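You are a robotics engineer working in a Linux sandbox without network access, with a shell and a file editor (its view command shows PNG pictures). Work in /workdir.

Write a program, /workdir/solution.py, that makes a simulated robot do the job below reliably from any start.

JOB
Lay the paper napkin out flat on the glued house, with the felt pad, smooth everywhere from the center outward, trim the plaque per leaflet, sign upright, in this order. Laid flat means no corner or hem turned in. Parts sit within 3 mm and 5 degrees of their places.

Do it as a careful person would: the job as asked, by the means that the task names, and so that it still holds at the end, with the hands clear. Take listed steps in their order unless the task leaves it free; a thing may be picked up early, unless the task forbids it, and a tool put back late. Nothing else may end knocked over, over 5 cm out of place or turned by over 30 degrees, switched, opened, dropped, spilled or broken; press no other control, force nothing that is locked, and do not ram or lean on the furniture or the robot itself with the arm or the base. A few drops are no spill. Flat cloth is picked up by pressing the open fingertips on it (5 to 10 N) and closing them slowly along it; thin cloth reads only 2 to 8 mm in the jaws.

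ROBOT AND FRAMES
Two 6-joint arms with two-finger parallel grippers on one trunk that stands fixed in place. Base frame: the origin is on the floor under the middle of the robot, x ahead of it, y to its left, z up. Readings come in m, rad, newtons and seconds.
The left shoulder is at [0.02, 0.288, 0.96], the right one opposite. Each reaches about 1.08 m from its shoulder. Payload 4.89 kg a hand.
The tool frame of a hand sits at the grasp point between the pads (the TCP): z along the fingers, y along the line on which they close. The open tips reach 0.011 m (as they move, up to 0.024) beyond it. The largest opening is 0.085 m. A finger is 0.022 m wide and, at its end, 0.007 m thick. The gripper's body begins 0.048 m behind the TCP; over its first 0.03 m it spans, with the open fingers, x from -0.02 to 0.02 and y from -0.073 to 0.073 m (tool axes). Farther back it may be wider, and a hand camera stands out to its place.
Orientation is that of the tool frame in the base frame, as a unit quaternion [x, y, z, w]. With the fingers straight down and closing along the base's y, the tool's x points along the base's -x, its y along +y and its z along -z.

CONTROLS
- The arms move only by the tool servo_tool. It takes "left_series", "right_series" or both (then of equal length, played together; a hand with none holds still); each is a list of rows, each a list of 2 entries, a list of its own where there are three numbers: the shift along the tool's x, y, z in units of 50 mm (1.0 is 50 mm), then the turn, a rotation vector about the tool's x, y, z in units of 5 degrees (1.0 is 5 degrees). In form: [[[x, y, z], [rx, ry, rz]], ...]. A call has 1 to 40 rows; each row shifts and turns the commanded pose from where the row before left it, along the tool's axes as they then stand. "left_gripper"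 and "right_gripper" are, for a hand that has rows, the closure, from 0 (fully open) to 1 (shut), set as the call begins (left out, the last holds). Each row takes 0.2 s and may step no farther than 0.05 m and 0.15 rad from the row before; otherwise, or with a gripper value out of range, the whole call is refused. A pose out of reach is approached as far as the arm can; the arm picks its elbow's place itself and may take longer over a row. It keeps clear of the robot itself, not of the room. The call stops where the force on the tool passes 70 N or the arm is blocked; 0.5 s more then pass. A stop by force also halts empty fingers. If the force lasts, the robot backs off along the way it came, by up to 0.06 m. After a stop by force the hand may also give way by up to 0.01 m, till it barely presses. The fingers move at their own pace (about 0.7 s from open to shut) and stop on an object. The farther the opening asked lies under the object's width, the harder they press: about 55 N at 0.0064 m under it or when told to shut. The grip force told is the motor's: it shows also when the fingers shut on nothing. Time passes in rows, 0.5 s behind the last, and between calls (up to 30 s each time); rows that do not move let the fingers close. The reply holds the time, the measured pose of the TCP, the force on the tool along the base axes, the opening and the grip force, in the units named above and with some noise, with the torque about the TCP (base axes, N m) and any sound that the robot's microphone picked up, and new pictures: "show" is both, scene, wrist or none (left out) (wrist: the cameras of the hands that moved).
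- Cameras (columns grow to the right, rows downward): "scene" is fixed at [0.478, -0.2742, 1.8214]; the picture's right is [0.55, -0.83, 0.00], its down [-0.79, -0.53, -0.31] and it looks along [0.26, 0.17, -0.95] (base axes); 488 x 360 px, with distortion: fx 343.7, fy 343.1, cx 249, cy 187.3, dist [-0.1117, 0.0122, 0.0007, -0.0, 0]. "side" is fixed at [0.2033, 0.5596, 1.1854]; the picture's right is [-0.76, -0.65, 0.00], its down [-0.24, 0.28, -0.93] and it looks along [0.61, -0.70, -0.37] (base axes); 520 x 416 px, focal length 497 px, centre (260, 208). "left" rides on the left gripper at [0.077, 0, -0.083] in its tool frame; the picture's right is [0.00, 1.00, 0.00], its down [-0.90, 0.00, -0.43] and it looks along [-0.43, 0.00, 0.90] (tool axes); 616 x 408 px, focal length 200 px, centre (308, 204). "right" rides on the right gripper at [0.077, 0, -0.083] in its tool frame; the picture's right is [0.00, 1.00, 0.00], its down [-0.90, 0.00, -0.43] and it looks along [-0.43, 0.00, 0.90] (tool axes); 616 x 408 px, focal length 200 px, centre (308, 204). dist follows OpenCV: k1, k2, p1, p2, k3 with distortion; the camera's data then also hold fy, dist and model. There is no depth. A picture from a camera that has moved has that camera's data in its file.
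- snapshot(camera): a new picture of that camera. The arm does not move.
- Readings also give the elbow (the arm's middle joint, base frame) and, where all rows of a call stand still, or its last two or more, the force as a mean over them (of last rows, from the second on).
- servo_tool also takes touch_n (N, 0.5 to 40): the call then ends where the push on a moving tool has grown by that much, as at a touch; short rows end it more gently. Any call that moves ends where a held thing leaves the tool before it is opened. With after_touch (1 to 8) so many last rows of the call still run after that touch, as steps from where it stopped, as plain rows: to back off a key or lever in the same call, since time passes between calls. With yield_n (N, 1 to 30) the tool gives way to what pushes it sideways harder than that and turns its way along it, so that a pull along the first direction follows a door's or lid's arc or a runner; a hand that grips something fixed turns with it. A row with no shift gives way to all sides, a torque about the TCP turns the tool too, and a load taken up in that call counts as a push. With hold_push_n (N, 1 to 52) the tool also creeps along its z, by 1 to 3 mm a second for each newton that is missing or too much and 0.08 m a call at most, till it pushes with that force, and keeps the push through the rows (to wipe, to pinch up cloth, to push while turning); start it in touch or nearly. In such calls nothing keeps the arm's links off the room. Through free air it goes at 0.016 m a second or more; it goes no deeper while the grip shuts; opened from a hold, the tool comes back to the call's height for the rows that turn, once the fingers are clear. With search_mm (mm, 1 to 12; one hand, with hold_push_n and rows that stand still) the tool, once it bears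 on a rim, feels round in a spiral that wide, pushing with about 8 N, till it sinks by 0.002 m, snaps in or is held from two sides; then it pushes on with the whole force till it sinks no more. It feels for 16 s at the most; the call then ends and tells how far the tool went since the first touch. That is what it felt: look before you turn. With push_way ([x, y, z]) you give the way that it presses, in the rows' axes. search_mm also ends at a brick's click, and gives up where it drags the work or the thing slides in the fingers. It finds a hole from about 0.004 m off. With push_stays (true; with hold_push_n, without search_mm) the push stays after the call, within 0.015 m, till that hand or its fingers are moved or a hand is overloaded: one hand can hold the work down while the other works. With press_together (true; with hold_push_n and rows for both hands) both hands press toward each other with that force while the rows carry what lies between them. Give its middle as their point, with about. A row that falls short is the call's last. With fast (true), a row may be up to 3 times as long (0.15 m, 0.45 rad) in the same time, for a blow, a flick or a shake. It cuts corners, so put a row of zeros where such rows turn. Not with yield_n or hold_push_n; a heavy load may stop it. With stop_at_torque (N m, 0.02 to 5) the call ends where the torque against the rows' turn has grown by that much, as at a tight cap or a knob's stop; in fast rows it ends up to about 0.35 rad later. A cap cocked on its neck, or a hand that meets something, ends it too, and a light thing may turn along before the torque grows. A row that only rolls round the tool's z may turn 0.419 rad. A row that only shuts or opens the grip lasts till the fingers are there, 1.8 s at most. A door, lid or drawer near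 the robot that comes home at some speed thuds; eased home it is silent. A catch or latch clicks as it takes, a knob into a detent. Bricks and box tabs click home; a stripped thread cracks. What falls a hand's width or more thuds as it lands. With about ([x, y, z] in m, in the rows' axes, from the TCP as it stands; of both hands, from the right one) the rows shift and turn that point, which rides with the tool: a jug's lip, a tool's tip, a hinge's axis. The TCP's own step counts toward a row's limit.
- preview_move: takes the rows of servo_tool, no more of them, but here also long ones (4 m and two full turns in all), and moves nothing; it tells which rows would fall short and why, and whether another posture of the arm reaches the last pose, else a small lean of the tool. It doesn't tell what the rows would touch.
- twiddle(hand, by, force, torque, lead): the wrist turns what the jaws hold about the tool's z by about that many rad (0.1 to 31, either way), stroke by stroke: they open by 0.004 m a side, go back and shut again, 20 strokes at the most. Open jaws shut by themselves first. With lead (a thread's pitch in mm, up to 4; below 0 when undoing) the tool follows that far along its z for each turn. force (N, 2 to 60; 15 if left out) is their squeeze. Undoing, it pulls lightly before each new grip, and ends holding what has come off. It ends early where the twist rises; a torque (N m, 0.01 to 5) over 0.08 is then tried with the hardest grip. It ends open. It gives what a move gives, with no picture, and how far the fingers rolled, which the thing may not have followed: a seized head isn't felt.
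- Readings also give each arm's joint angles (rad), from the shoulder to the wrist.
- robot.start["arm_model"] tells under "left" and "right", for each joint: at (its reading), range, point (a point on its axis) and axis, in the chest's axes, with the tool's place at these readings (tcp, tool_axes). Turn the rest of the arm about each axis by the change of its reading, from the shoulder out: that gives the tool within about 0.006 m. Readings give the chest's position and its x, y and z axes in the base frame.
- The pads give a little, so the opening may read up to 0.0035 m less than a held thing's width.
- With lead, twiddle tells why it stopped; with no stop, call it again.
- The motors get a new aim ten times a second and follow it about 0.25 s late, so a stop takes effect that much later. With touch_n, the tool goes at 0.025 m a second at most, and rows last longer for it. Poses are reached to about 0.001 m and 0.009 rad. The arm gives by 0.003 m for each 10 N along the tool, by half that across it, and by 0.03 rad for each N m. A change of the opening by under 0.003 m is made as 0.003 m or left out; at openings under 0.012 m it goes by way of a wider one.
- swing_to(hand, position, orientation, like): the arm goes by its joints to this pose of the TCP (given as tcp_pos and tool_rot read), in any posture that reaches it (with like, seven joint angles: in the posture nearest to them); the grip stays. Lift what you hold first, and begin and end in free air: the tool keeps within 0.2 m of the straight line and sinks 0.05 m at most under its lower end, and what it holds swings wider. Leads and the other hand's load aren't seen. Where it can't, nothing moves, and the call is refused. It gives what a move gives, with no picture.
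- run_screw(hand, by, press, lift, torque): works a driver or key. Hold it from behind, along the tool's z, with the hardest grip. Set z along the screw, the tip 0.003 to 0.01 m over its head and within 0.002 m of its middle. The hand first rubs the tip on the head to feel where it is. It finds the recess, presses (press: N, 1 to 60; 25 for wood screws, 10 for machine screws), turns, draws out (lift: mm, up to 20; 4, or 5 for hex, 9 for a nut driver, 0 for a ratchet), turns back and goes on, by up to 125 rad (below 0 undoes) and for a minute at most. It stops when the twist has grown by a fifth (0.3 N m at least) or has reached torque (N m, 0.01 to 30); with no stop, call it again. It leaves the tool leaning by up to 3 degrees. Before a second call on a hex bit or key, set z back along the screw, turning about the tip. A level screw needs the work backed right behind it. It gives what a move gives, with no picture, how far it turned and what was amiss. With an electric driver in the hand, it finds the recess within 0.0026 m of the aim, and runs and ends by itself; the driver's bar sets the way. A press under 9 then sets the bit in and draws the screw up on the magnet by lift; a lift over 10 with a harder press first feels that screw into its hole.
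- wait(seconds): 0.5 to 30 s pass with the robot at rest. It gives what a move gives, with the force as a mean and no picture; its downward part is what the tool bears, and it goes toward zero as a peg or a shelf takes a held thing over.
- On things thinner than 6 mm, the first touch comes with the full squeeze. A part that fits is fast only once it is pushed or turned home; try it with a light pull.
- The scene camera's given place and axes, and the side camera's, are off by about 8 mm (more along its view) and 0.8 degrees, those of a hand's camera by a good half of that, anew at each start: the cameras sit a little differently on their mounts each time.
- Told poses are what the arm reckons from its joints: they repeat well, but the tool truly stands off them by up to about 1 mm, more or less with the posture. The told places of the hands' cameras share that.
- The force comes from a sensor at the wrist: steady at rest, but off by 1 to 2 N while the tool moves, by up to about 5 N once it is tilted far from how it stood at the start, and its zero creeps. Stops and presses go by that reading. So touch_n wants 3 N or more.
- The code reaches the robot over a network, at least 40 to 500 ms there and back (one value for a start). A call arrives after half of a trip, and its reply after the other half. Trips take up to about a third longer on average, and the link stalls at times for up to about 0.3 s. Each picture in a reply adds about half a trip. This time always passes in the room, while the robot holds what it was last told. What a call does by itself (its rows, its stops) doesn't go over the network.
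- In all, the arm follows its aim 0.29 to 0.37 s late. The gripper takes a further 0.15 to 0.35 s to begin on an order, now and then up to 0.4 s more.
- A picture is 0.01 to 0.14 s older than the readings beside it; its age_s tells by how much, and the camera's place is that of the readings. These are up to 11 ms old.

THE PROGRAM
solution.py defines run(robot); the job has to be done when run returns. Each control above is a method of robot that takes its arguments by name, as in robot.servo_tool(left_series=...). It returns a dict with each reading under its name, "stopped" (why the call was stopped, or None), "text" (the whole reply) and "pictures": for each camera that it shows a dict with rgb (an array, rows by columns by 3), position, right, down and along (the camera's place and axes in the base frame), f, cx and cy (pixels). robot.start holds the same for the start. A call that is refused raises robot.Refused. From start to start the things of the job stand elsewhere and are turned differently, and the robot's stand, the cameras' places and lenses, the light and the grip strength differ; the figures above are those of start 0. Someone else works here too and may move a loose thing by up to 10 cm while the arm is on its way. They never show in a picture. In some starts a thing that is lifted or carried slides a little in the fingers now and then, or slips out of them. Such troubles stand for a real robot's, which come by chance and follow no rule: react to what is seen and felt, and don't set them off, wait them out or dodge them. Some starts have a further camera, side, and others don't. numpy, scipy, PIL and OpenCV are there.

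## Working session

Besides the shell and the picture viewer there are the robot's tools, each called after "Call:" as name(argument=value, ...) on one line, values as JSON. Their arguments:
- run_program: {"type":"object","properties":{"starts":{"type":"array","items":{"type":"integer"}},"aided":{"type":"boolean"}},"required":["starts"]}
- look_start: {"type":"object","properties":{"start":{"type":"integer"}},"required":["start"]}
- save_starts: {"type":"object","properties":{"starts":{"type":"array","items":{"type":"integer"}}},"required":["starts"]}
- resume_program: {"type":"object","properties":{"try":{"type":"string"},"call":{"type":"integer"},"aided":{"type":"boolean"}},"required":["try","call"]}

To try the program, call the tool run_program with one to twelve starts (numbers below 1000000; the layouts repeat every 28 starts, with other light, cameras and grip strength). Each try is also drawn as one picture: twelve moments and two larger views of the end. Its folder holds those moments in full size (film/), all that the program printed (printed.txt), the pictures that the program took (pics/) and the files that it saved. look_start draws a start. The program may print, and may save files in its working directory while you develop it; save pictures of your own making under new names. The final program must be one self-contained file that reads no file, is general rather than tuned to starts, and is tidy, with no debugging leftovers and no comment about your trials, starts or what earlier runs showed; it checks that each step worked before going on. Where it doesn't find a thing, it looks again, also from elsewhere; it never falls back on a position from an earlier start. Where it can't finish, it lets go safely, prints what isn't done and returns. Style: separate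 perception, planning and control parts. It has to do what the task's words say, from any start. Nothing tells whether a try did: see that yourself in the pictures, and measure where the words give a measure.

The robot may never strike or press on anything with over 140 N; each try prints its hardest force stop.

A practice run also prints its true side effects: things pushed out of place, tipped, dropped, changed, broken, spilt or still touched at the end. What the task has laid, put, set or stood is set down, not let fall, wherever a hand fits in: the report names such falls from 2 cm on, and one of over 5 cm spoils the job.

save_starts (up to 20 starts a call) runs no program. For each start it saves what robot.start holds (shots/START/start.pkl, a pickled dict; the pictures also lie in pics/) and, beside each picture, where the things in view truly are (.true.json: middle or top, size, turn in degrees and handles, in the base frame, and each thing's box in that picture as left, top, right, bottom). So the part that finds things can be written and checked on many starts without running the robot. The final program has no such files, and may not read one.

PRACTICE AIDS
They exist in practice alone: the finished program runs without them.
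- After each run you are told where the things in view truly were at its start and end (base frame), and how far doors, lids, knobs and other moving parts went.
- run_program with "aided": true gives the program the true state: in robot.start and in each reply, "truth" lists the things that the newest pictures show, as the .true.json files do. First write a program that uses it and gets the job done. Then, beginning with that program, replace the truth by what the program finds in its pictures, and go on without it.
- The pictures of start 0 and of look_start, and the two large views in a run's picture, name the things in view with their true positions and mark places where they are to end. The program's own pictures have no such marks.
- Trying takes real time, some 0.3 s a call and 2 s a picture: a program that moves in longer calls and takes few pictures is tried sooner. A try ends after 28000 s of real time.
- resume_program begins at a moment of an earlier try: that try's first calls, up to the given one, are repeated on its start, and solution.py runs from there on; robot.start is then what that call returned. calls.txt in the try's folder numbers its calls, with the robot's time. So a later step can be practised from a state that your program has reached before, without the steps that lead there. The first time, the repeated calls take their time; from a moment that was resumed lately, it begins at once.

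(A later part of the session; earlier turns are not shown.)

Call:
run_program(starts=[200,201,202,203,204,205,206,207,208,209,210,211], aided=false)

```text
start 200: the program ran to its end; ended at 1211 s after 599 calls; force stops 0; side effects: none; picture: runs/090_start200/film.png
truly, at the start (base frame, m): paper napkin middle [0.732, 0.222, 0.741], its own corners [[0.664, 0.276, 0.74], [0.664, 0.168, 0.74], [0.772, 0.168, 0.74], [0.773, 0.276, 0.741]], 100% lying open; glued house top [0.797, -0.001, 0.778], turned -91.0 degrees; felt pad middle [0.797, 0.327, 0.759], turned 149.0 degrees; plaque middle [0.809, -0.002, 0.759], turned -91.0 degrees; roof slat middle [0.644, -0.235, 0.756], turned 111.0 degrees; roof slat middle [0.805, -0.454, 0.756], turned -83.0 degrees; chimney middle [0.682, -0.473, 0.755], turned 59.0 degrees; flat tree middle [0.928, -0.213, 0.753], turned -66.0 degrees; flat tree middle [0.891, -0.331, 0.753], turned 125.0 degrees; star middle [0.693, -0.367, 0.75], turned -150.0 degrees; snowflake disc middle [0.664, 0.339, 0.75], turned -132.0 degrees; noel sign middle [0.749, -0.261, 0.75], turned -117.0 degrees; gold tree middle [0.677, 0.407, 0.772], turned 180.0 degrees; tiny house middle [0.677, 0.475, 0.773], turned -84.0 degrees
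truly, at the end (base frame, m): paper napkin middle [0.794, -0.001, 0.78], its own corners [[0.726, 0.052, 0.782], [0.728, -0.052, 0.778], [0.831, -0.049, 0.785], [0.83, 0.039, 0.79]], 97% lying open; glued house top [0.797, -0.002, 0.778], turned -91.0 degrees; felt pad middle [0.797, 0.328, 0.759], turned 150.0 degrees; plaque middle [0.809, -0.002, 0.759], turned -91.0 degrees; roof slat middle [0.87, -0.037, 0.774], turned -140.0 degrees; roof slat middle [0.871, 0.032, 0.774], turned -43.0 degrees; chimney middle [0.901, -0.05, 0.773], turned -91.0 degrees; flat tree middle [0.756, -0.103, 0.771], turned -90.0 degrees; flat tree middle [0.759, 0.101, 0.771], turned -91.0 degrees; star middle [0.905, 0.091, 0.768], turned 125.0 degrees; snowflake disc middle [0.905, -0.107, 0.768], turned -150.0 degrees; noel sign middle [0.688, 0.0, 0.768], turned -91.0 degrees; tiny house middle [0.677, 0.475, 0.773], turned -84.0 degrees; gold tree middle [0.677, 0.407, 0.772], turned 180.0 degrees; favor base middle [0.675, 0.58, 0.753], turned -90.0 degrees
The napkin is laid and smoothed, and the plaque is trimmed.

start 201: the program ran to its end; ended at 1119 s after 605 calls; force stops 0; side effects: none; picture: runs/090_start201/film.png
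truly, at the start (base frame, m): paper napkin middle [0.732, 0.222, 0.741], its own corners [[0.664, 0.276, 0.74], [0.664, 0.168, 0.74], [0.772, 0.168, 0.74], [0.773, 0.276, 0.741]], 100% lying open; glued house top [0.753, 0.012, 0.778], turned -92.0 degrees; felt pad middle [0.85, 0.346, 0.759], turned 143.0 degrees; plaque middle [0.765, 0.012, 0.759], turned -92.0 degrees; roof slat middle [0.633, -0.208, 0.756], turned -87.0 degrees; roof slat middle [0.778, -0.456, 0.756], turned -169.0 degrees; chimney middle [0.709, -0.346, 0.755], turned -44.0 degrees; flat tree middle [0.773, -0.193, 0.753], turned -178.0 degrees; flat tree middle [0.883, -0.365, 0.753], turned 95.0 degrees; star middle [0.885, -0.197, 0.75], turned -171.0 degrees; snowflake disc middle [0.726, 0.334, 0.75], turned 167.0 degrees; noel sign middle [0.692, -0.2, 0.75], turned -87.0 degrees; gold tree middle [0.677, 0.407, 0.772], turned 180.0 degrees
truly, at the end (base frame, m): paper napkin middle [0.748, 0.012, 0.779], its own corners [[0.681, 0.067, 0.779], [0.682, -0.037, 0.788], [0.787, -0.036, 0.779], [0.786, 0.057, 0.787]], 97% lying open; glued house top [0.751, 0.011, 0.778], turned -92.0 degrees; felt pad middle [0.851, 0.346, 0.759], turned 144.0 degrees; plaque middle [0.763, 0.011, 0.759], turned -92.0 degrees; roof slat middle [0.827, 0.044, 0.774], turned -43.0 degrees; roof slat middle [0.824, -0.025, 0.774], turned -140.0 degrees; chimney middle [0.854, -0.039, 0.773], turned -91.0 degrees; flat tree middle [0.71, -0.089, 0.771], turned -91.0 degrees; flat tree middle [0.715, 0.114, 0.771], turned -91.0 degrees; star middle [0.861, 0.102, 0.768], turned 123.0 degrees; snowflake disc middle [0.858, -0.096, 0.768], turned -91.0 degrees; noel sign middle [0.643, 0.014, 0.768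], turned -91.0 degrees; tiny house middle [0.677, 0.475, 0.773], turned -84.0 degrees; gold tree middle [0.677, 0.407, 0.772], turned 180.0 degrees; favor base middle [0.675, 0.58, 0.753], turned -90.0 degrees
The napkin is laid and smoothed, and the plaque is trimmed.

start 202: the program ran to its end; ended at 1313 s after 664 calls; force stops 0; side effects: none; picture: runs/090_start202/film.png
truly, at the start (base frame, m): paper napkin middle [0.732, 0.222, 0.741], its own corners [[0.664, 0.276, 0.74], [0.664, 0.168, 0.74], [0.772, 0.168, 0.74], [0.773, 0.276, 0.741]], 100% lying open; glued house top [0.78, 0.021, 0.778], turned -91.0 degrees; felt pad middle [0.873, 0.216, 0.759], turned 81.0 degrees; plaque middle [0.792, 0.02, 0.759], turned -91.0 degrees; roof slat middle [0.711, -0.258, 0.756], turned -85.0 degrees; roof slat middle [0.683, -0.412, 0.756], turned -92.0 degrees; chimney middle [0.835, -0.45, 0.755], turned -145.0 degrees; flat tree middle [0.815, -0.188, 0.753], turned 85.0 degrees; flat tree middle [0.627, -0.365, 0.753], turned 178.0 degrees; star middle [0.993, -0.17, 0.75], turned 5.0 degrees; snowflake disc middle [0.816, 0.322, 0.75], turned 162.0 degrees; noel sign middle [0.932, -0.369, 0.75], turned -169.0 degrees; gold tree middle [0.677, 0.407, 0.772], turned 180.0 degrees
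truly, at the end (base frame, m): paper napkin middle [0.778, 0.021, 0.779], its own corners [[0.71, 0.074, 0.778], [0.713, -0.032, 0.786], [0.816, -0.024, 0.783], [0.815, 0.065, 0.786]], 100% lying open; glued house top [0.78, 0.02, 0.778], turned -91.0 degrees; felt pad middle [0.875, 0.215, 0.759], turned 80.0 degrees; plaque middle [0.792, 0.02, 0.759], turned -91.0 degrees; roof slat middle [0.854, -0.016, 0.774], turned -140.0 degrees; roof slat middle [0.855, 0.053, 0.774], turned -43.0 degrees; chimney middle [0.884, -0.028, 0.773], turned -91.0 degrees; flat tree middle [0.742, 0.123, 0.771], turned -91.0 degrees; flat tree middle [0.739, -0.081, 0.771], turned -90.0 degrees; star middle [0.894, 0.113, 0.768], turned -91.0 degrees; snowflake disc middle [0.889, -0.085, 0.768], turned -90.0 degrees; noel sign middle [0.672, 0.021, 0.768], turned -91.0 degrees; tiny house middle [0.677, 0.475, 0.773], turned -84.0 degrees; gold tree middle [0.677, 0.407, 0.772], turned 180.0 degrees; favor base middle [0.675, 0.58, 0.753], turned -90.0 degrees
truly, parts that move: iron heat dial turns from 0 (shut) to 270 (open) degrees: 0 at the start, 0 to 0 on the way, 0 at the end
the star slipped from the right hand; trying again
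The napkin is laid and smoothed, and the plaque is trimmed.

start 203: the program ran to its end; ended at 1386 s after 730 calls; force stops 0; side effects: none; picture: runs/090_start203/film.png
truly, at the start (base frame, m): paper napkin middle [0.782, 0.122, 0.741], its own corners [[0.714, 0.176, 0.74], [0.714, 0.068, 0.74], [0.822, 0.068, 0.74], [0.822, 0.176, 0.741]], 100% lying open; glued house top [0.832, -0.12, 0.778], turned 2.0 degrees; felt pad middle [0.816, 0.245, 0.759], turned -115.0 degrees; plaque middle [0.832, -0.108, 0.759], turned 2.0 degrees; roof slat middle [0.691, -0.447, 0.756], turned 78.0 degrees; roof slat middle [0.766, -0.588, 0.756], turned -19.0 degrees; chimney middle [0.768, -0.504, 0.755], turned -123.0 degrees; flat tree middle [0.924, -0.349, 0.753], turned -61.0 degrees; flat tree middle [0.796, -0.422, 0.753], turned 94.0 degrees; star middle [0.829, -0.33, 0.75], turned -174.0 degrees; snowflake disc middle [0.723, 0.224, 0.75], turned 92.0 degrees; noel sign middle [0.74, -0.327, 0.75], turned -93.0 degrees; gold tree middle [0.727, 0.307, 0.772], turned -180.0 degrees; tiny house middle [0.727, 0.375, 0.773], turned -84.0 degrees
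truly, at the end (base frame, m): paper napkin middle [0.799, -0.098, 0.779], its own corners [[0.749, -0.168, 0.778], [0.856, -0.161, 0.778], [0.837, -0.059, 0.785], [0.756, -0.065, 0.788]], 98% lying open; glued house top [0.798, -0.096, 0.778], turned 2.0 degrees; felt pad middle [0.815, 0.247, 0.759], turned -113.0 degrees; plaque middle [0.798, -0.084, 0.759], turned 2.0 degrees; roof slat middle [0.761, -0.023, 0.774], turned 50.0 degrees; roof slat middle [0.83, -0.02, 0.774], turned -46.0 degrees; chimney middle [0.841, 0.011, 0.773], turned 3.0 degrees; flat tree middle [0.698, -0.139, 0.771], turned 3.0 degrees; flat tree middle [0.902, -0.131, 0.771], turned 2.0 degrees; star middle [0.7, 0.008, 0.768], turned -141.0 degrees; snowflake disc middle [0.897, 0.019, 0.768], turned -57.0 degrees; noel sign middle [0.803, -0.204, 0.768], turned 2.0 degrees; favor base middle [0.725, 0.48, 0.753], turned -90.0 degrees; tiny house middle [0.727, 0.375, 0.773], turned -84.0 degrees
the tree slipped from the right hand; trying again
the snowflake disc slipped from the left hand; trying again
The napkin is laid and smoothed, and the plaque is trimmed.

start 204: the program ran to its end; ended at 1087 s after 627 calls; force stops 0; side effects: none; picture: runs/090_start204/film.png
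truly, at the start (base frame, m): paper napkin middle [0.732, 0.222, 0.741], its own corners [[0.664, 0.276, 0.74], [0.664, 0.168, 0.74], [0.772, 0.168, 0.74], [0.773, 0.276, 0.741]], 100% lying open; glued house top [0.775, 0.0, 0.778], turned -90.0 degrees; felt pad middle [0.786, 0.362, 0.759], turned -101.0 degrees; plaque middle [0.787, 0.0, 0.759], turned -90.0 degrees; roof slat middle [0.937, -0.246, 0.756], turned 132.0 degrees; roof slat middle [0.867, -0.412, 0.756], turned -168.0 degrees; chimney middle [0.724, -0.301, 0.755], turned -180.0 degrees; flat tree middle [0.774, -0.197, 0.753], turned 175.0 degrees; flat tree middle [0.785, -0.304, 0.753], turned -1.0 degrees; star middle [0.647, -0.288, 0.75], turned -20.0 degrees; snowflake disc middle [0.907, 0.202, 0.75], turned -117.0 degrees; noel sign middle [0.679, -0.18, 0.75], turned -20.0 degrees; gold tree middle [0.677, 0.407, 0.772], turned 180.0 degrees
truly, at the end (base frame, m): paper napkin middle [0.773, 0.001, 0.779], its own corners [[0.705, 0.054, 0.78], [0.71, -0.051, 0.783], [0.811, -0.045, 0.786], [0.811, 0.045, 0.787]], 100% lying open; glued house top [0.776, 0.001, 0.778], turned -90.0 degrees; felt pad middle [0.788, 0.362, 0.759], turned -100.0 degrees; plaque middle [0.788, 0.001, 0.759], turned -90.0 degrees; roof slat middle [0.85, 0.035, 0.774], turned -43.0 degrees; roof slat middle [0.85, -0.035, 0.774], turned -138.0 degrees; chimney middle [0.88, -0.047, 0.773], turned -91.0 degrees; flat tree middle [0.738, 0.103, 0.771], turned -90.0 degrees; flat tree middle [0.736, -0.101, 0.771], turned -91.0 degrees; star middle [0.888, 0.097, 0.768], turned -19.0 degrees; snowflake disc middle [0.885, -0.104, 0.768], turned 90.0 degrees; noel sign middle [0.668, 0.001, 0.768],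 turned -91.0 degrees; tiny house middle [0.677, 0.475, 0.773], turned -84.0 degrees; gold tree middle [0.677, 0.407, 0.772], turned 180.0 degrees; favor base middle [0.675, 0.58, 0.753], turned -90.0 degrees
The napkin is laid and smoothed, and the plaque is trimmed.

start 205: the program ran to its end; ended at 1452 s after 665 calls; force stops 0; side effects: none; picture: runs/090_start205/film.png
truly, at the start (base frame, m): paper napkin middle [0.732, 0.222, 0.741], its own corners [[0.664, 0.276, 0.74], [0.664, 0.168, 0.74], [0.772, 0.168, 0.74], [0.772, 0.276, 0.741]], 100% lying open; glued house top [0.854, 0.011, 0.778], turned 176.0 degrees; felt pad middle [0.762, 0.323, 0.759], turned 109.0 degrees; plaque middle [0.853, -0.001, 0.759], turned 176.0 degrees; roof slat middle [0.668, -0.212, 0.756], turned -166.0 degrees; roof slat middle [0.691, -0.305, 0.756], turned 141.0 degrees; chimney middle [0.884, -0.436, 0.755], turned 113.0 degrees; flat tree middle [0.789, -0.225, 0.753], turned -167.0 degrees; flat tree middle [0.957, -0.319, 0.753], turned -169.0 degrees; star middle [0.931, -0.231, 0.75], turned -90.0 degrees; snowflake disc middle [0.672, 0.33, 0.75], turned -127.0 degrees; noel sign middle [0.665, 0.028, 0.75], turned -73.0 degrees; gold tree middle [0.677, 0.407, 0.772], turned -180.0 degrees; tiny house middle [0.677, 0.475, 0.773], turned -84.0 degrees
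truly, at the end (base frame, m): paper napkin middle [0.84, 0.02, 0.779], its own corners [[0.899, 0.082, 0.781], [0.792, 0.09, 0.787], [0.787, -0.016, 0.781], [0.883, -0.021, 0.782]], 100% lying open; glued house top [0.842, 0.017, 0.778], turned 175.0 degrees; felt pad middle [0.763, 0.323, 0.759], turned 110.0 degrees; plaque middle [0.841, 0.005, 0.759], turned 175.0 degrees; roof slat middle [0.801, -0.055, 0.774], turned 127.0 degrees; roof slat middle [0.87, -0.06, 0.774], turned -137.0 degrees; chimney middle [0.786, -0.083, 0.773], turned 175.0 degrees; flat tree middle [0.744, 0.064, 0.771], turned 175.0 degrees; flat tree middle [0.947, 0.047, 0.771], turned 175.0 degrees; star middle [0.93, -0.102, 0.768], turned -113.0 degrees; snowflake disc middle [0.729, -0.084, 0.768], turned -124.0 degrees; noel sign middle [0.851, 0.124, 0.768], turned 175.0 degrees; tiny house middle [0.677, 0.475, 0.773], turned -84.0 degrees; gold tree middle [0.677, 0.407, 0.772], turned -180.0 degrees; favor base middle [0.675, 0.58, 0.753], turned -90.0 degrees
The napkin is laid and smoothed, and the plaque is trimmed.

start 206: the program ran to its end; ended at 1228 s after 653 calls; force stops 0; side effects: none; picture: runs/090_start206/film.png
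truly, at the start (base frame, m): paper napkin middle [0.732, 0.222, 0.741], its own corners [[0.664, 0.276, 0.74], [0.664, 0.168, 0.74], [0.772, 0.168, 0.74], [0.772, 0.276, 0.741]], 100% lying open; glued house top [0.841, -0.007, 0.778], turned 86.0 degrees; felt pad middle [0.863, 0.244, 0.759], turned -116.0 degrees; plaque middle [0.829, -0.006, 0.759], turned 86.0 degrees; roof slat middle [0.767, -0.258, 0.756], turned 70.0 degrees; roof slat middle [0.684, -0.462, 0.756], turned -169.0 degrees; chimney middle [0.74, -0.381, 0.755], turned -91.0 degrees; flat tree middle [0.876, -0.279, 0.753], turned -75.0 degrees; flat tree middle [0.859, -0.436, 0.753], turned -122.0 degrees; star middle [0.656, -0.361, 0.75], turned 80.0 degrees; snowflake disc middle [0.636, 0.296, 0.75], turned 93.0 degrees; noel sign middle [0.687, -0.254, 0.75], turned -94.0 degrees; gold tree middle [0.677, 0.407, 0.772], turned -180.0 degrees; tiny house middle [0.677, 0.475, 0.773], turned -84.0 degrees
truly, at the end (base frame, m): paper napkin middle [0.825, -0.001, 0.779], its own corners [[0.887, -0.061, 0.784], [0.895, 0.046, 0.786], [0.792, 0.05, 0.782], [0.784, -0.041, 0.781]], 98% lying open; glued house top [0.822, 0.0, 0.778], turned 85.0 degrees; felt pad middle [0.862, 0.244, 0.759], turned -116.0 degrees; plaque middle [0.81, 0.0, 0.759], turned 85.0 degrees; roof slat middle [0.751, 0.04, 0.774], turned 37.0 degrees; roof slat middle [0.745, -0.029, 0.774], turned 134.0 degrees; chimney middle [0.722, 0.055, 0.773], turned 86.0 degrees; flat tree middle [0.869, 0.098, 0.771], turned 85.0 degrees; flat tree middle [0.853, -0.105, 0.771], turned 85.0 degrees; star middle [0.702, -0.086, 0.768], turned 85.0 degrees; snowflake disc middle [0.721, 0.112, 0.768], turned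 26.0 degrees; noel sign middle [0.93, -0.01, 0.768], turned 85.0 degrees; tiny house middle [0.677, 0.475, 0.773], turned -84.0 degrees; gold tree middle [0.677, 0.407, 0.772], turned -180.0 degrees; favor base middle [0.675, 0.58, 0.753], turned -90.0 degrees
The napkin is laid and smoothed, and the plaque is trimmed.

start 207: the program ran to its end; ended at 977 s after 579 calls; force stops 0; side effects: none; picture: runs/090_start207/film.png
truly, at the start (base frame, m): paper napkin middle [0.732, 0.172, 0.741], its own corners [[0.664, 0.226, 0.74], [0.664, 0.118, 0.74], [0.772, 0.118, 0.74], [0.773, 0.226, 0.741]], 100% lying open; glued house top [0.781, -0.044, 0.778], turned -89.0 degrees; felt pad middle [0.904, 0.295, 0.759], turned -116.0 degrees; plaque middle [0.793, -0.044, 0.759], turned -89.0 degrees; roof slat middle [0.642, -0.283, 0.756], turned -102.0 degrees; roof slat middle [0.899, -0.447, 0.756], turned 148.0 degrees; chimney middle [0.679, -0.514, 0.755], turned -179.0 degrees; flat tree middle [0.772, -0.264, 0.753], turned -176.0 degrees; flat tree middle [0.88, -0.253, 0.753], turned -179.0 degrees; star middle [0.645, -0.425, 0.75], turned -101.0 degrees; snowflake disc middle [0.664, 0.284, 0.75], turned -62.0 degrees; noel sign middle [0.71, -0.354, 0.75], turned 95.0 degrees; gold tree middle [0.677, 0.357, 0.772], turned 180.0 degrees; tiny house middle [0.677, 0.425, 0.773], turned -84.0 degrees
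truly, at the end (base frame, m): paper napkin middle [0.797, -0.05, 0.779], its own corners [[0.722, -0.011, 0.778], [0.746, -0.109, 0.78], [0.832, -0.089, 0.779], [0.827, 0.0, 0.778]], 83% lying open; glued house top [0.78, -0.045, 0.778], turned -89.0 degrees; felt pad middle [0.904, 0.294, 0.759], turned -115.0 degrees; plaque middle [0.792, -0.045, 0.759], turned -89.0 degrees; roof slat middle [0.854, -0.009, 0.774], turned -41.0 degrees; roof slat middle [0.855, -0.078, 0.774], turned -137.0 degrees; chimney middle [0.886, -0.09, 0.773], turned -89.0 degrees; flat tree middle [0.743, -0.148, 0.771], turned -89.0 degrees; flat tree middle [0.738, 0.056, 0.771], turned -88.0 degrees; star middle [0.885, 0.054, 0.768], turned 56.0 degrees; snowflake disc middle [0.892, -0.147, 0.768], turned -29.0 degrees; noel sign middle [0.672, -0.048, 0.768], turned -89.0 degrees; tiny house middle [0.677, 0.425, 0.773], turned -84.0 degrees; favor base middle [0.675, 0.53, 0.753], turned -90.0 degrees; gold tree middle [0.677, 0.357, 0.772], turned 180.0 degrees
The napkin doesn't look quite flat and in place after smoothing.
The napkin is laid and smoothed, and the plaque is trimmed.

start 208: the program ran to its end; ended at 1096 s after 599 calls; force stops 0; side effects: none; picture: runs/090_start208/film.png
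truly, at the start (base frame, m): paper napkin middle [0.732, 0.222, 0.741], its own corners [[0.664, 0.276, 0.74], [0.664, 0.168, 0.74], [0.772, 0.168, 0.74], [0.773, 0.276, 0.741]], 100% lying open; glued house top [0.784, 0.006, 0.778], turned -94.0 degrees; felt pad middle [0.86, 0.344, 0.759], turned -152.0 degrees; plaque middle [0.796, 0.005, 0.759], turned -94.0 degrees; roof slat middle [0.81, -0.454, 0.756], turned 177.0 degrees; roof slat middle [0.698, -0.431, 0.756], turned 95.0 degrees; chimney middle [0.915, -0.203, 0.755], turned -41.0 degrees; flat tree middle [0.936, -0.328, 0.753], turned -157.0 degrees; flat tree middle [0.789, -0.246, 0.753], turned -139.0 degrees; star middle [0.613, -0.229, 0.75], turned 132.0 degrees; snowflake disc middle [0.738, 0.309, 0.75], turned 162.0 degrees; noel sign middle [0.705, -0.218, 0.75], turned 101.0 degrees; gold tree middle [0.677, 0.407, 0.772], turned 180.0 degrees
truly, at the end (base frame, m): paper napkin middle [0.782, 0.003, 0.779], its own corners [[0.722, 0.061, 0.778], [0.712, -0.045, 0.781], [0.814, -0.048, 0.781], [0.823, 0.045, 0.782]], 99% lying open; glued house top [0.786, 0.004, 0.778], turned -94.0 degrees; felt pad middle [0.86, 0.344, 0.759], turned -151.0 degrees; plaque middle [0.798, 0.003, 0.759], turned -94.0 degrees; roof slat middle [0.857, -0.037, 0.774], turned -142.0 degrees; roof slat middle [0.863, 0.032, 0.774], turned -46.0 degrees; chimney middle [0.886, -0.051, 0.773], turned -95.0 degrees; flat tree middle [0.755, 0.108, 0.771], turned -94.0 degrees; flat tree middle [0.739, -0.095, 0.771], turned -95.0 degrees; star middle [0.903, 0.087, 0.768], turned -168.0 degrees; snowflake disc middle [0.887, -0.109, 0.768], turned -94.0 degrees; noel sign middle [0.678, 0.012,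 0.768], turned -94.0 degrees; tiny house middle [0.677, 0.475, 0.773], turned -84.0 degrees; gold tree middle [0.677, 0.407, 0.772], turned 180.0 degrees; favor base middle [0.675, 0.58, 0.753], turned -90.0 degrees
The napkin is laid and smoothed, and the plaque is trimmed.

start 209: the program ran to its end; ended at 1076 s after 597 calls; force stops 0; side effects: none; picture: runs/090_start209/film.png
truly, at the start (base frame, m): paper napkin middle [0.732, 0.222, 0.741], its own corners [[0.664, 0.276, 0.74], [0.664, 0.168, 0.74], [0.772, 0.168, 0.74], [0.773, 0.276, 0.741]], 100% lying open; glued house top [0.77, 0.013, 0.778], turned -86.0 degrees; felt pad middle [0.667, 0.341, 0.759], turned -82.0 degrees; plaque middle [0.782, 0.014, 0.759], turned -86.0 degrees; roof slat middle [0.64, -0.252, 0.756], turned -80.0 degrees; roof slat middle [0.925, -0.352, 0.756], turned 154.0 degrees; chimney middle [0.799, -0.353, 0.755], turned 78.0 degrees; flat tree middle [0.794, -0.225, 0.753], turned -169.0 degrees; flat tree middle [0.677, -0.484, 0.753], turned -99.0 degrees; star middle [0.909, -0.27, 0.75], turned -108.0 degrees; snowflake disc middle [0.623, 0.239, 0.75], turned 60.0 degrees; noel sign middle [0.708, -0.252, 0.75], turned -97.0 degrees; gold tree middle [0.677, 0.407, 0.772], turned 180.0 degrees; tiny house middle [0.677, 0.475, 0.773], turned -84.0 degrees; favor base middle [0.675, 0.58, 0.753], turned -90.0 degrees; white tray middle [0.84, 0.525, 0.751], turned -90.0 degrees
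truly, at the end (base frame, m): paper napkin middle [0.769, 0.013, 0.779], its own corners [[0.696, 0.059, 0.778], [0.708, -0.047, 0.778], [0.814, -0.035, 0.782], [0.802, 0.06, 0.787]], 100% lying open; glued house top [0.77, 0.014, 0.778], turned -86.0 degrees; felt pad middle [0.665, 0.343, 0.759], turned -82.0 degrees; plaque middle [0.782, 0.015, 0.759], turned -86.0 degrees; roof slat middle [0.842, 0.054, 0.774], turned -38.0 degrees; roof slat middle [0.847, -0.016, 0.774], turned -134.0 degrees; chimney middle [0.877, -0.026, 0.773], turned -86.0 degrees; flat tree middle [0.724, 0.113, 0.771], turned -86.0 degrees; flat tree middle [0.738, -0.09, 0.771], turned -86.0 degrees; star middle [0.871, 0.117, 0.768], turned 59.0 degrees; snowflake disc middle [0.887, -0.082, 0.768], turned -26.0 degrees; noel sign middle [0.662, 0.006, 0.768], turned -86.0 degrees; tiny house middle [0.677, 0.475, 0.773], turned -84.0 degrees; gold tree middle [0.677, 0.407, 0.772], turned 180.0 degrees; favor base middle [0.675, 0.58, 0.753], turned -90.0 degrees
The napkin is laid and smoothed, and the plaque is trimmed.

start 210: the program ran to its end; ended at 1270 s after 681 calls; force stops 0; side effects: none; picture: runs/090_start210/film.png
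truly, at the start (base frame, m): paper napkin middle [0.782, 0.172, 0.741], its own corners [[0.714, 0.226, 0.74], [0.714, 0.118, 0.74], [0.822, 0.118, 0.74], [0.823, 0.226, 0.741]], 100% lying open; glued house top [0.83, -0.031, 0.778], turned -88.0 degrees; felt pad middle [0.894, 0.315, 0.759], turned 139.0 degrees; plaque middle [0.842, -0.031, 0.759], turned -88.0 degrees; roof slat middle [0.688, -0.268, 0.756], turned -79.0 degrees; roof slat middle [0.82, -0.45, 0.756], turned -75.0 degrees; chimney middle [0.939, -0.278, 0.755], turned 137.0 degrees; flat tree middle [0.81, -0.29, 0.753], turned 170.0 degrees; flat tree middle [0.97, -0.483, 0.753], turned 124.0 degrees; star middle [0.931, -0.37, 0.75], turned -28.0 degrees; snowflake disc middle [0.786, 0.314, 0.75], turned 162.0 degrees; noel sign middle [0.743, -0.253, 0.75], turned 86.0 degrees; gold tree middle [0.727, 0.357, 0.772], turned 180.0 degrees; tiny house middle [0.727, 0.425, 0.773], turned -84.0 degrees
truly, at the end (base frame, m): paper napkin middle [0.806, -0.027, 0.779], its own corners [[0.737, 0.026, 0.782], [0.742, -0.081, 0.782], [0.846, -0.073, 0.784], [0.84, 0.013, 0.788]], 96% lying open; glued house top [0.809, -0.029, 0.778], turned -87.0 degrees; felt pad middle [0.895, 0.316, 0.759], turned 139.0 degrees; plaque middle [0.821, -0.028, 0.759], turned -87.0 degrees; roof slat middle [0.885, -0.06, 0.774], turned -136.0 degrees; roof slat middle [0.881, 0.009, 0.774], turned -39.0 degrees; chimney middle [0.915, -0.071, 0.773], turned -87.0 degrees; flat tree middle [0.775, -0.133, 0.771], turned -87.0 degrees; flat tree middle [0.764, 0.071, 0.771], turned -87.0 degrees; star middle [0.914, 0.073, 0.768], turned -15.0 degrees; snowflake disc middle [0.923, -0.127, 0.768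], turned 94.0 degrees; noel sign middle [0.7, -0.035, 0.768], turned -87.0 degrees; tiny house middle [0.727, 0.425, 0.773], turned -84.0 degrees; favor base middle [0.725, 0.53, 0.753], turned -90.0 degrees; gold tree middle [0.727, 0.357, 0.772], turned 180.0 degrees
The napkin is laid and smoothed, and the plaque is trimmed.

start 211: the program ran to its end; ended at 868 s after 429 calls; force stops 0; side effects: none; picture: runs/090_start211/film.png
truly, at the start (base frame, m): paper napkin middle [0.782, 0.172, 0.741], its own corners [[0.714, 0.226, 0.74], [0.714, 0.118, 0.74], [0.822, 0.118, 0.74], [0.822, 0.226, 0.741]], 100% lying open; glued house top [0.844, -0.04, 0.778], turned -90.0 degrees; felt pad middle [0.951, 0.248, 0.759], turned -100.0 degrees; plaque middle [0.856, -0.04, 0.759], turned -90.0 degrees; roof slat middle [0.921, -0.245, 0.756], turned 162.0 degrees; roof slat middle [0.691, -0.346, 0.756], turned -89.0 degrees; chimney middle [0.872, -0.495, 0.755], turned 178.0 degrees; flat tree middle [0.754, -0.36, 0.753], turned -1.0 degrees; flat tree middle [0.9, -0.327, 0.753], turned 83.0 degrees; star middle [0.799, -0.24, 0.75], turned -163.0 degrees; snowflake disc middle [0.743, 0.271, 0.75], turned -21.0 degrees; noel sign middle [0.766, -0.538, 0.75], turned -13.0 degrees
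truly, at the end (base frame, m): paper napkin middle [0.812, -0.023, 0.779], its own corners [[0.744, 0.03, 0.783], [0.746, -0.077, 0.783], [0.852, -0.074, 0.781], [0.85, 0.027, 0.784]], 100% lying open; glued house top [0.814, -0.022, 0.778], turned -89.0 degrees; felt pad middle [0.843, 0.308, 0.759], turned 178.0 degrees; plaque middle [0.826, -0.021, 0.759], turned -89.0 degrees; roof slat middle [0.921, -0.245, 0.756], turned 162.0 degrees; roof slat middle [0.691, -0.346, 0.756], turned -89.0 degrees; chimney middle [0.872, -0.495, 0.755], turned 178.0 degrees; flat tree middle [0.754, -0.36, 0.753], turned -1.0 degrees; flat tree middle [0.9, -0.327, 0.753], turned 83.0 degrees; star middle [0.799, -0.24, 0.75], turned -163.0 degrees; snowflake disc middle [0.743, 0.271, 0.75], turned -21.0 degrees; noel sign middle [0.766, -0.538, 0.75], turned -13.0 degrees; tiny house middle [0.727, 0.425, 0.773], turned -84.0 degrees; favor base middle [0.725, 0.53, 0.753], turned -90.0 degrees; gold tree middle [0.727, 0.357, 0.772], turned -180.0 degrees
Stopped: the felt pad could not be taken. Not done: smoothing it, fitting the chimney, fitting the roof slat, fitting the roof slat, fitting the tree, fitting the tree, fitting the snowflake disc, fitting the star, fitting the sign.
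```

```bash
cd /workdir; ls runs/090_start211 runs/090_start207; ls runs/090_start211/pics | wc -l; tail -70 runs/090_start211/calls.txt | cut -c1-170
```

```text
runs/090_start207:
calls.txt
film
film.png
pics
printed.txt
solution.py

runs/090_start211:
calls.txt
film
film.png
pics
printed.txt
solution.py
158
360 699.1 s servo_tool
361 699.1 s snapshot
362 708.9 s servo_tool
363 710.5 s servo_tool
364 711.7 s servo_tool
365 713.3 s servo_tool
366 715.0 s servo_tool
367 717.5 s servo_tool
368 719.3 s servo_tool
369 722.7 s servo_tool
370 722.7 s snapshot
371 726.2 s servo_tool
372 726.3 s snapshot
373 731.4 s servo_tool
374 731.5 s snapshot
375 734.4 s servo_tool
376 734.4 s snapshot
377 744.4 s servo_tool
378 746.1 s servo_tool
379 747.3 s servo_tool
380 748.9 s servo_tool
381 750.6 s servo_tool
382 753.2 s servo_tool
383 755.0 s servo_tool
384 758.4 s servo_tool
385 758.5 s snapshot
386 762.0 s servo_tool
387 762.1 s snapshot
388 767.2 s servo_tool
389 767.3 s snapshot
390 770.2 s servo_tool
391 770.2 s snapshot
392 780.3 s servo_tool
393 781.9 s servo_tool
394 783.2 s servo_tool
395 784.8 s servo_tool
396 786.4 s servo_tool
397 789.1 s servo_tool
398 790.9 s servo_tool
399 794.3 s servo_tool
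400 794.4 s snapshot
401 798.0 s servo_tool
402 798.0 s snapshot
403 803.2 s servo_tool
404 803.2 s snapshot
405 806.1 s servo_tool
406 806.2 s snapshot
407 816.8 s servo_tool
408 818.4 s servo_tool
409 819.7 s servo_tool
410 821.1 s servo_tool
411 822.8 s servo_tool
412 825.4 s servo_tool
413 827.3 s servo_tool
414 830.5 s servo_tool
415 830.5 s snapshot
416 834.2 s servo_tool
417 834.2 s snapshot
418 839.4 s servo_tool
419 839.4 s snapshot
420 842.3 s servo_tool
421 842.3 s snapshot
422 852.9 s servo_tool
423 854.5 s servo_tool
424 855.7 s servo_tool
425 857.3 s servo_tool
426 859.0 s servo_tool
427 863.0 s servo_tool
428 864.8 s servo_tool
429 868.3 s servo_tool
```

View /workdir/runs/090_start207/film.png

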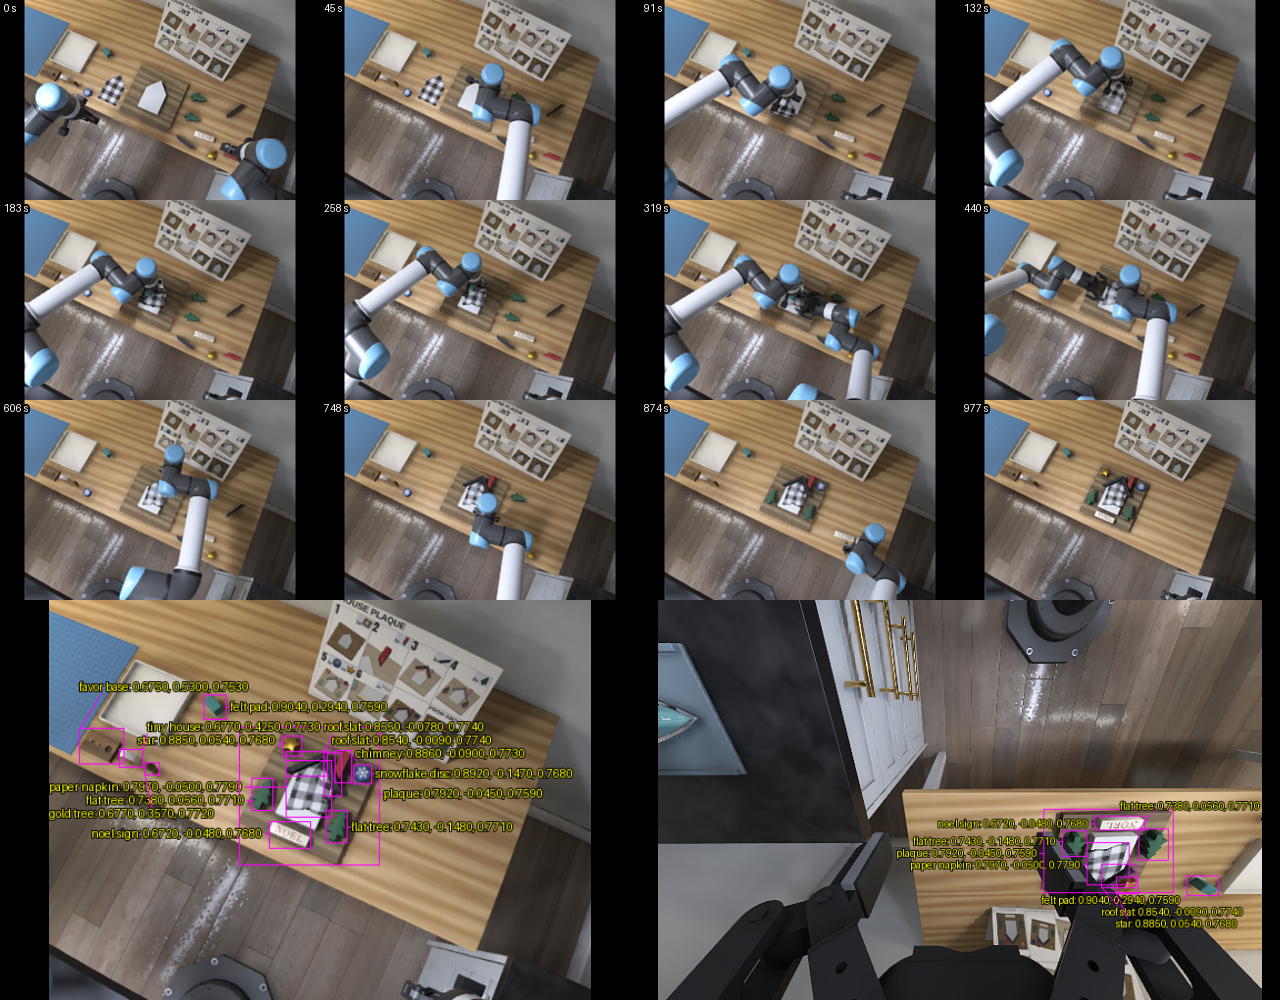

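```bash
cd /workdir; ls runs/090_start207/pics/*.png | xargs -n1 basename | tr '\n' ' ' | cut -c1-1200; echo; ls runs/090_start211/pics/*.png | xargs -n1 basename | tr '\n' ' '; cat > dev/sp.py <<'E'
import sys,glob,cv2,numpy as np
# sp.py cols run:a,b,c  -> sheet of the program's own pictures, by their place in the folder
ims=[]
for a in sys.argv[2:]:
    r,ps=a.split(':'); F=sorted(glob.glob('/workdir/runs/%s/pics/*.png'%r))
    for p in ps.split(','):
        f=F[int(p)]; im=cv2.imread(f); cv2.putText(im,f.split('/')[-1][:-4]+' #'+p,(4,16),0,.55,(0,255,255),2); ims.append(im)
cols=int(sys.argv[1]); H=max(i.shape[0] for i in ims); W=max(i.shape[1] for i in ims); M=np.zeros((-(-len(ims)//cols)*H,cols*W,3),np.uint8)
for k,i in enumerate(ims): M[k//cols*H:k//cols*H+i.shape[0],k%cols*W:k%cols*W+i.shape[1]]=i
cv2.imwrite('/workdir/v/a.png',M)
E
grep -n snapshot runs/090_start207/calls.txt | awk '{printf "%s/%s ",$1,$2}' | cut -c1-1000
```

```text
000_left.png 000_right.png 000_scene.png 000_side.png 002_left.png 005_right.png 007_right.png 009_right.png 012_left.png 014_left.png 016_left.png 019_left.png 021_left.png 024_left.png 026_left.png 030_right.png 033_right.png 035_right.png 038_right.png 040_right.png 044_left.png 047_left.png 049_left.png 069_right.png 088_left.png 090_left.png 092_left.png 096_left.png 101_left.png 103_left.png 259_left.png 268_right.png 270_right.png 272_right.png 274_right.png 278_right.png 282_right.png 285_right.png 348_right.png 357_left.png 359_left.png 362_left.png 365_left.png 367_left.png 374_left.png 377_right.png 379_right.png 382_right.png 385_right.png 388_right.png 406_right.png 408_right.png 410_right.png 413_right.png 417_right.png 421_right.png 439_right.png 441_right.png 443_right.png 446_right.png 449_right.png 453_right.png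 473_right.png 475_right.png 477_right.png 480_right.png 483_right.png 485_right.png 503_right.png 505_right.png 507_right.png 510_right.png 513_right.png 518_right.png 535_right.png 537_right.png 539_right.png 542_right.png 546_right.png 550_right.png 567_right.png 569_right.png 571_right.png 575_right.png 578_right.png 582_right.png 601_right.png 603_righ

000_left.png 000_right.png 000_scene.png 000_side.png 002_left.png 005_right.png 007_right.png 010_right.png 012_left.png 014_left.png 017_left.png 019_left.png 022_left.png 024_left.png 027_left.png 031_right.png 034_right.png 036_right.png 039_right.png 041_right.png 050_right.png 054_left.png 057_left.png 061_left.png 079_right.png 093_right.png 112_left.png 114_left.png 117_left.png 120_left.png 127_left.png 129_left.png 282_left.png 291_right.png 295_left.png 304_left.png 307_left.png 309_left.png 311_left.png 321_left.png 323_left.png 325_left.png 327_left.png 337_left.png 339_left.png 341_left.png 343_left.png 353_left.png 355_left.png 357_left.png 359_left.png 369_left.png 371_left.png 373_left.png 375_left.png 385_left.png 387_left.png 389_left.png 391_left.png 402_left.png 404_left.png 406_left.png 408_left.png 418_left.png 420_left.png 422_left.png 424_left.png 434_left.png 436_left.png 438_left.png 440_left.png 450_left.png 452_left.png 454_left.png 456_left.png 465_left.png 468_left.png 470_left.png 472_left.png 2:2/2.8 4:4/5.7 6:6/7.9 8:8/10.0 10:10/12.2 12:12/14.4 14:14/17.0 16:16/20.4 18:18/23.8 20:20/26.8 22:22/30.4 25:25/40.7 27:27/45.0 29:29/48.4 31:31/51.4 33:33/55.0 36:36/67.7 38:38/69.9 40:40/71.7 55:55/104.2 70:70/131.6 72:72/135.0 74:74/137.7 77:77/141.3 81:81/147.2 83:83/151.6 222:222/391.1 230:230/407.1 232:232/408.6 234:234/411.2 236:236/413.1 239:239/416.8 243:243/422.5 246:246/426.6 305:305/539.1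 313:313/556.2 315:315/557.9 318:318/561.4 321:321/564.9 323:323/567.8 329:329/578.1 332:332/585.6 334:334/589.2 337:337/592.5 340:340/596.2 343:343/602.7 360:360/629.0 362:362/632.5 364:364/635.5 367:367/638.2 370:370/641.9 374:374/648.5 391:391/675.4 393:393/678.1 395:395/681.9 398:398/684.7 401:401/688.4 405:405/695.5 424:424/727.2 426:426/729.8 428:428/733.2 431:431/736.2 434:434/739.9 436:436/743.6 453:453/769.5 455:455/771.7 457:457/775.3 460:460/778.5 463:463/782.2 467:467/789.0 484:484/815.2 486:486/819.0 488:488/822.8 491:491/825.8 494:494/829.5 498:498/837.9 515:515/865.9 517:
```

```bash
cd /workdir; python3 dev/sp.py 3 090_start207:23,24,30,31,37,38,39,40,43; cp v/a.png v/b.png;  python3 dev/sp.py 3 090_start211:34,35,36,37,38,39
```

```text
(no output)
```

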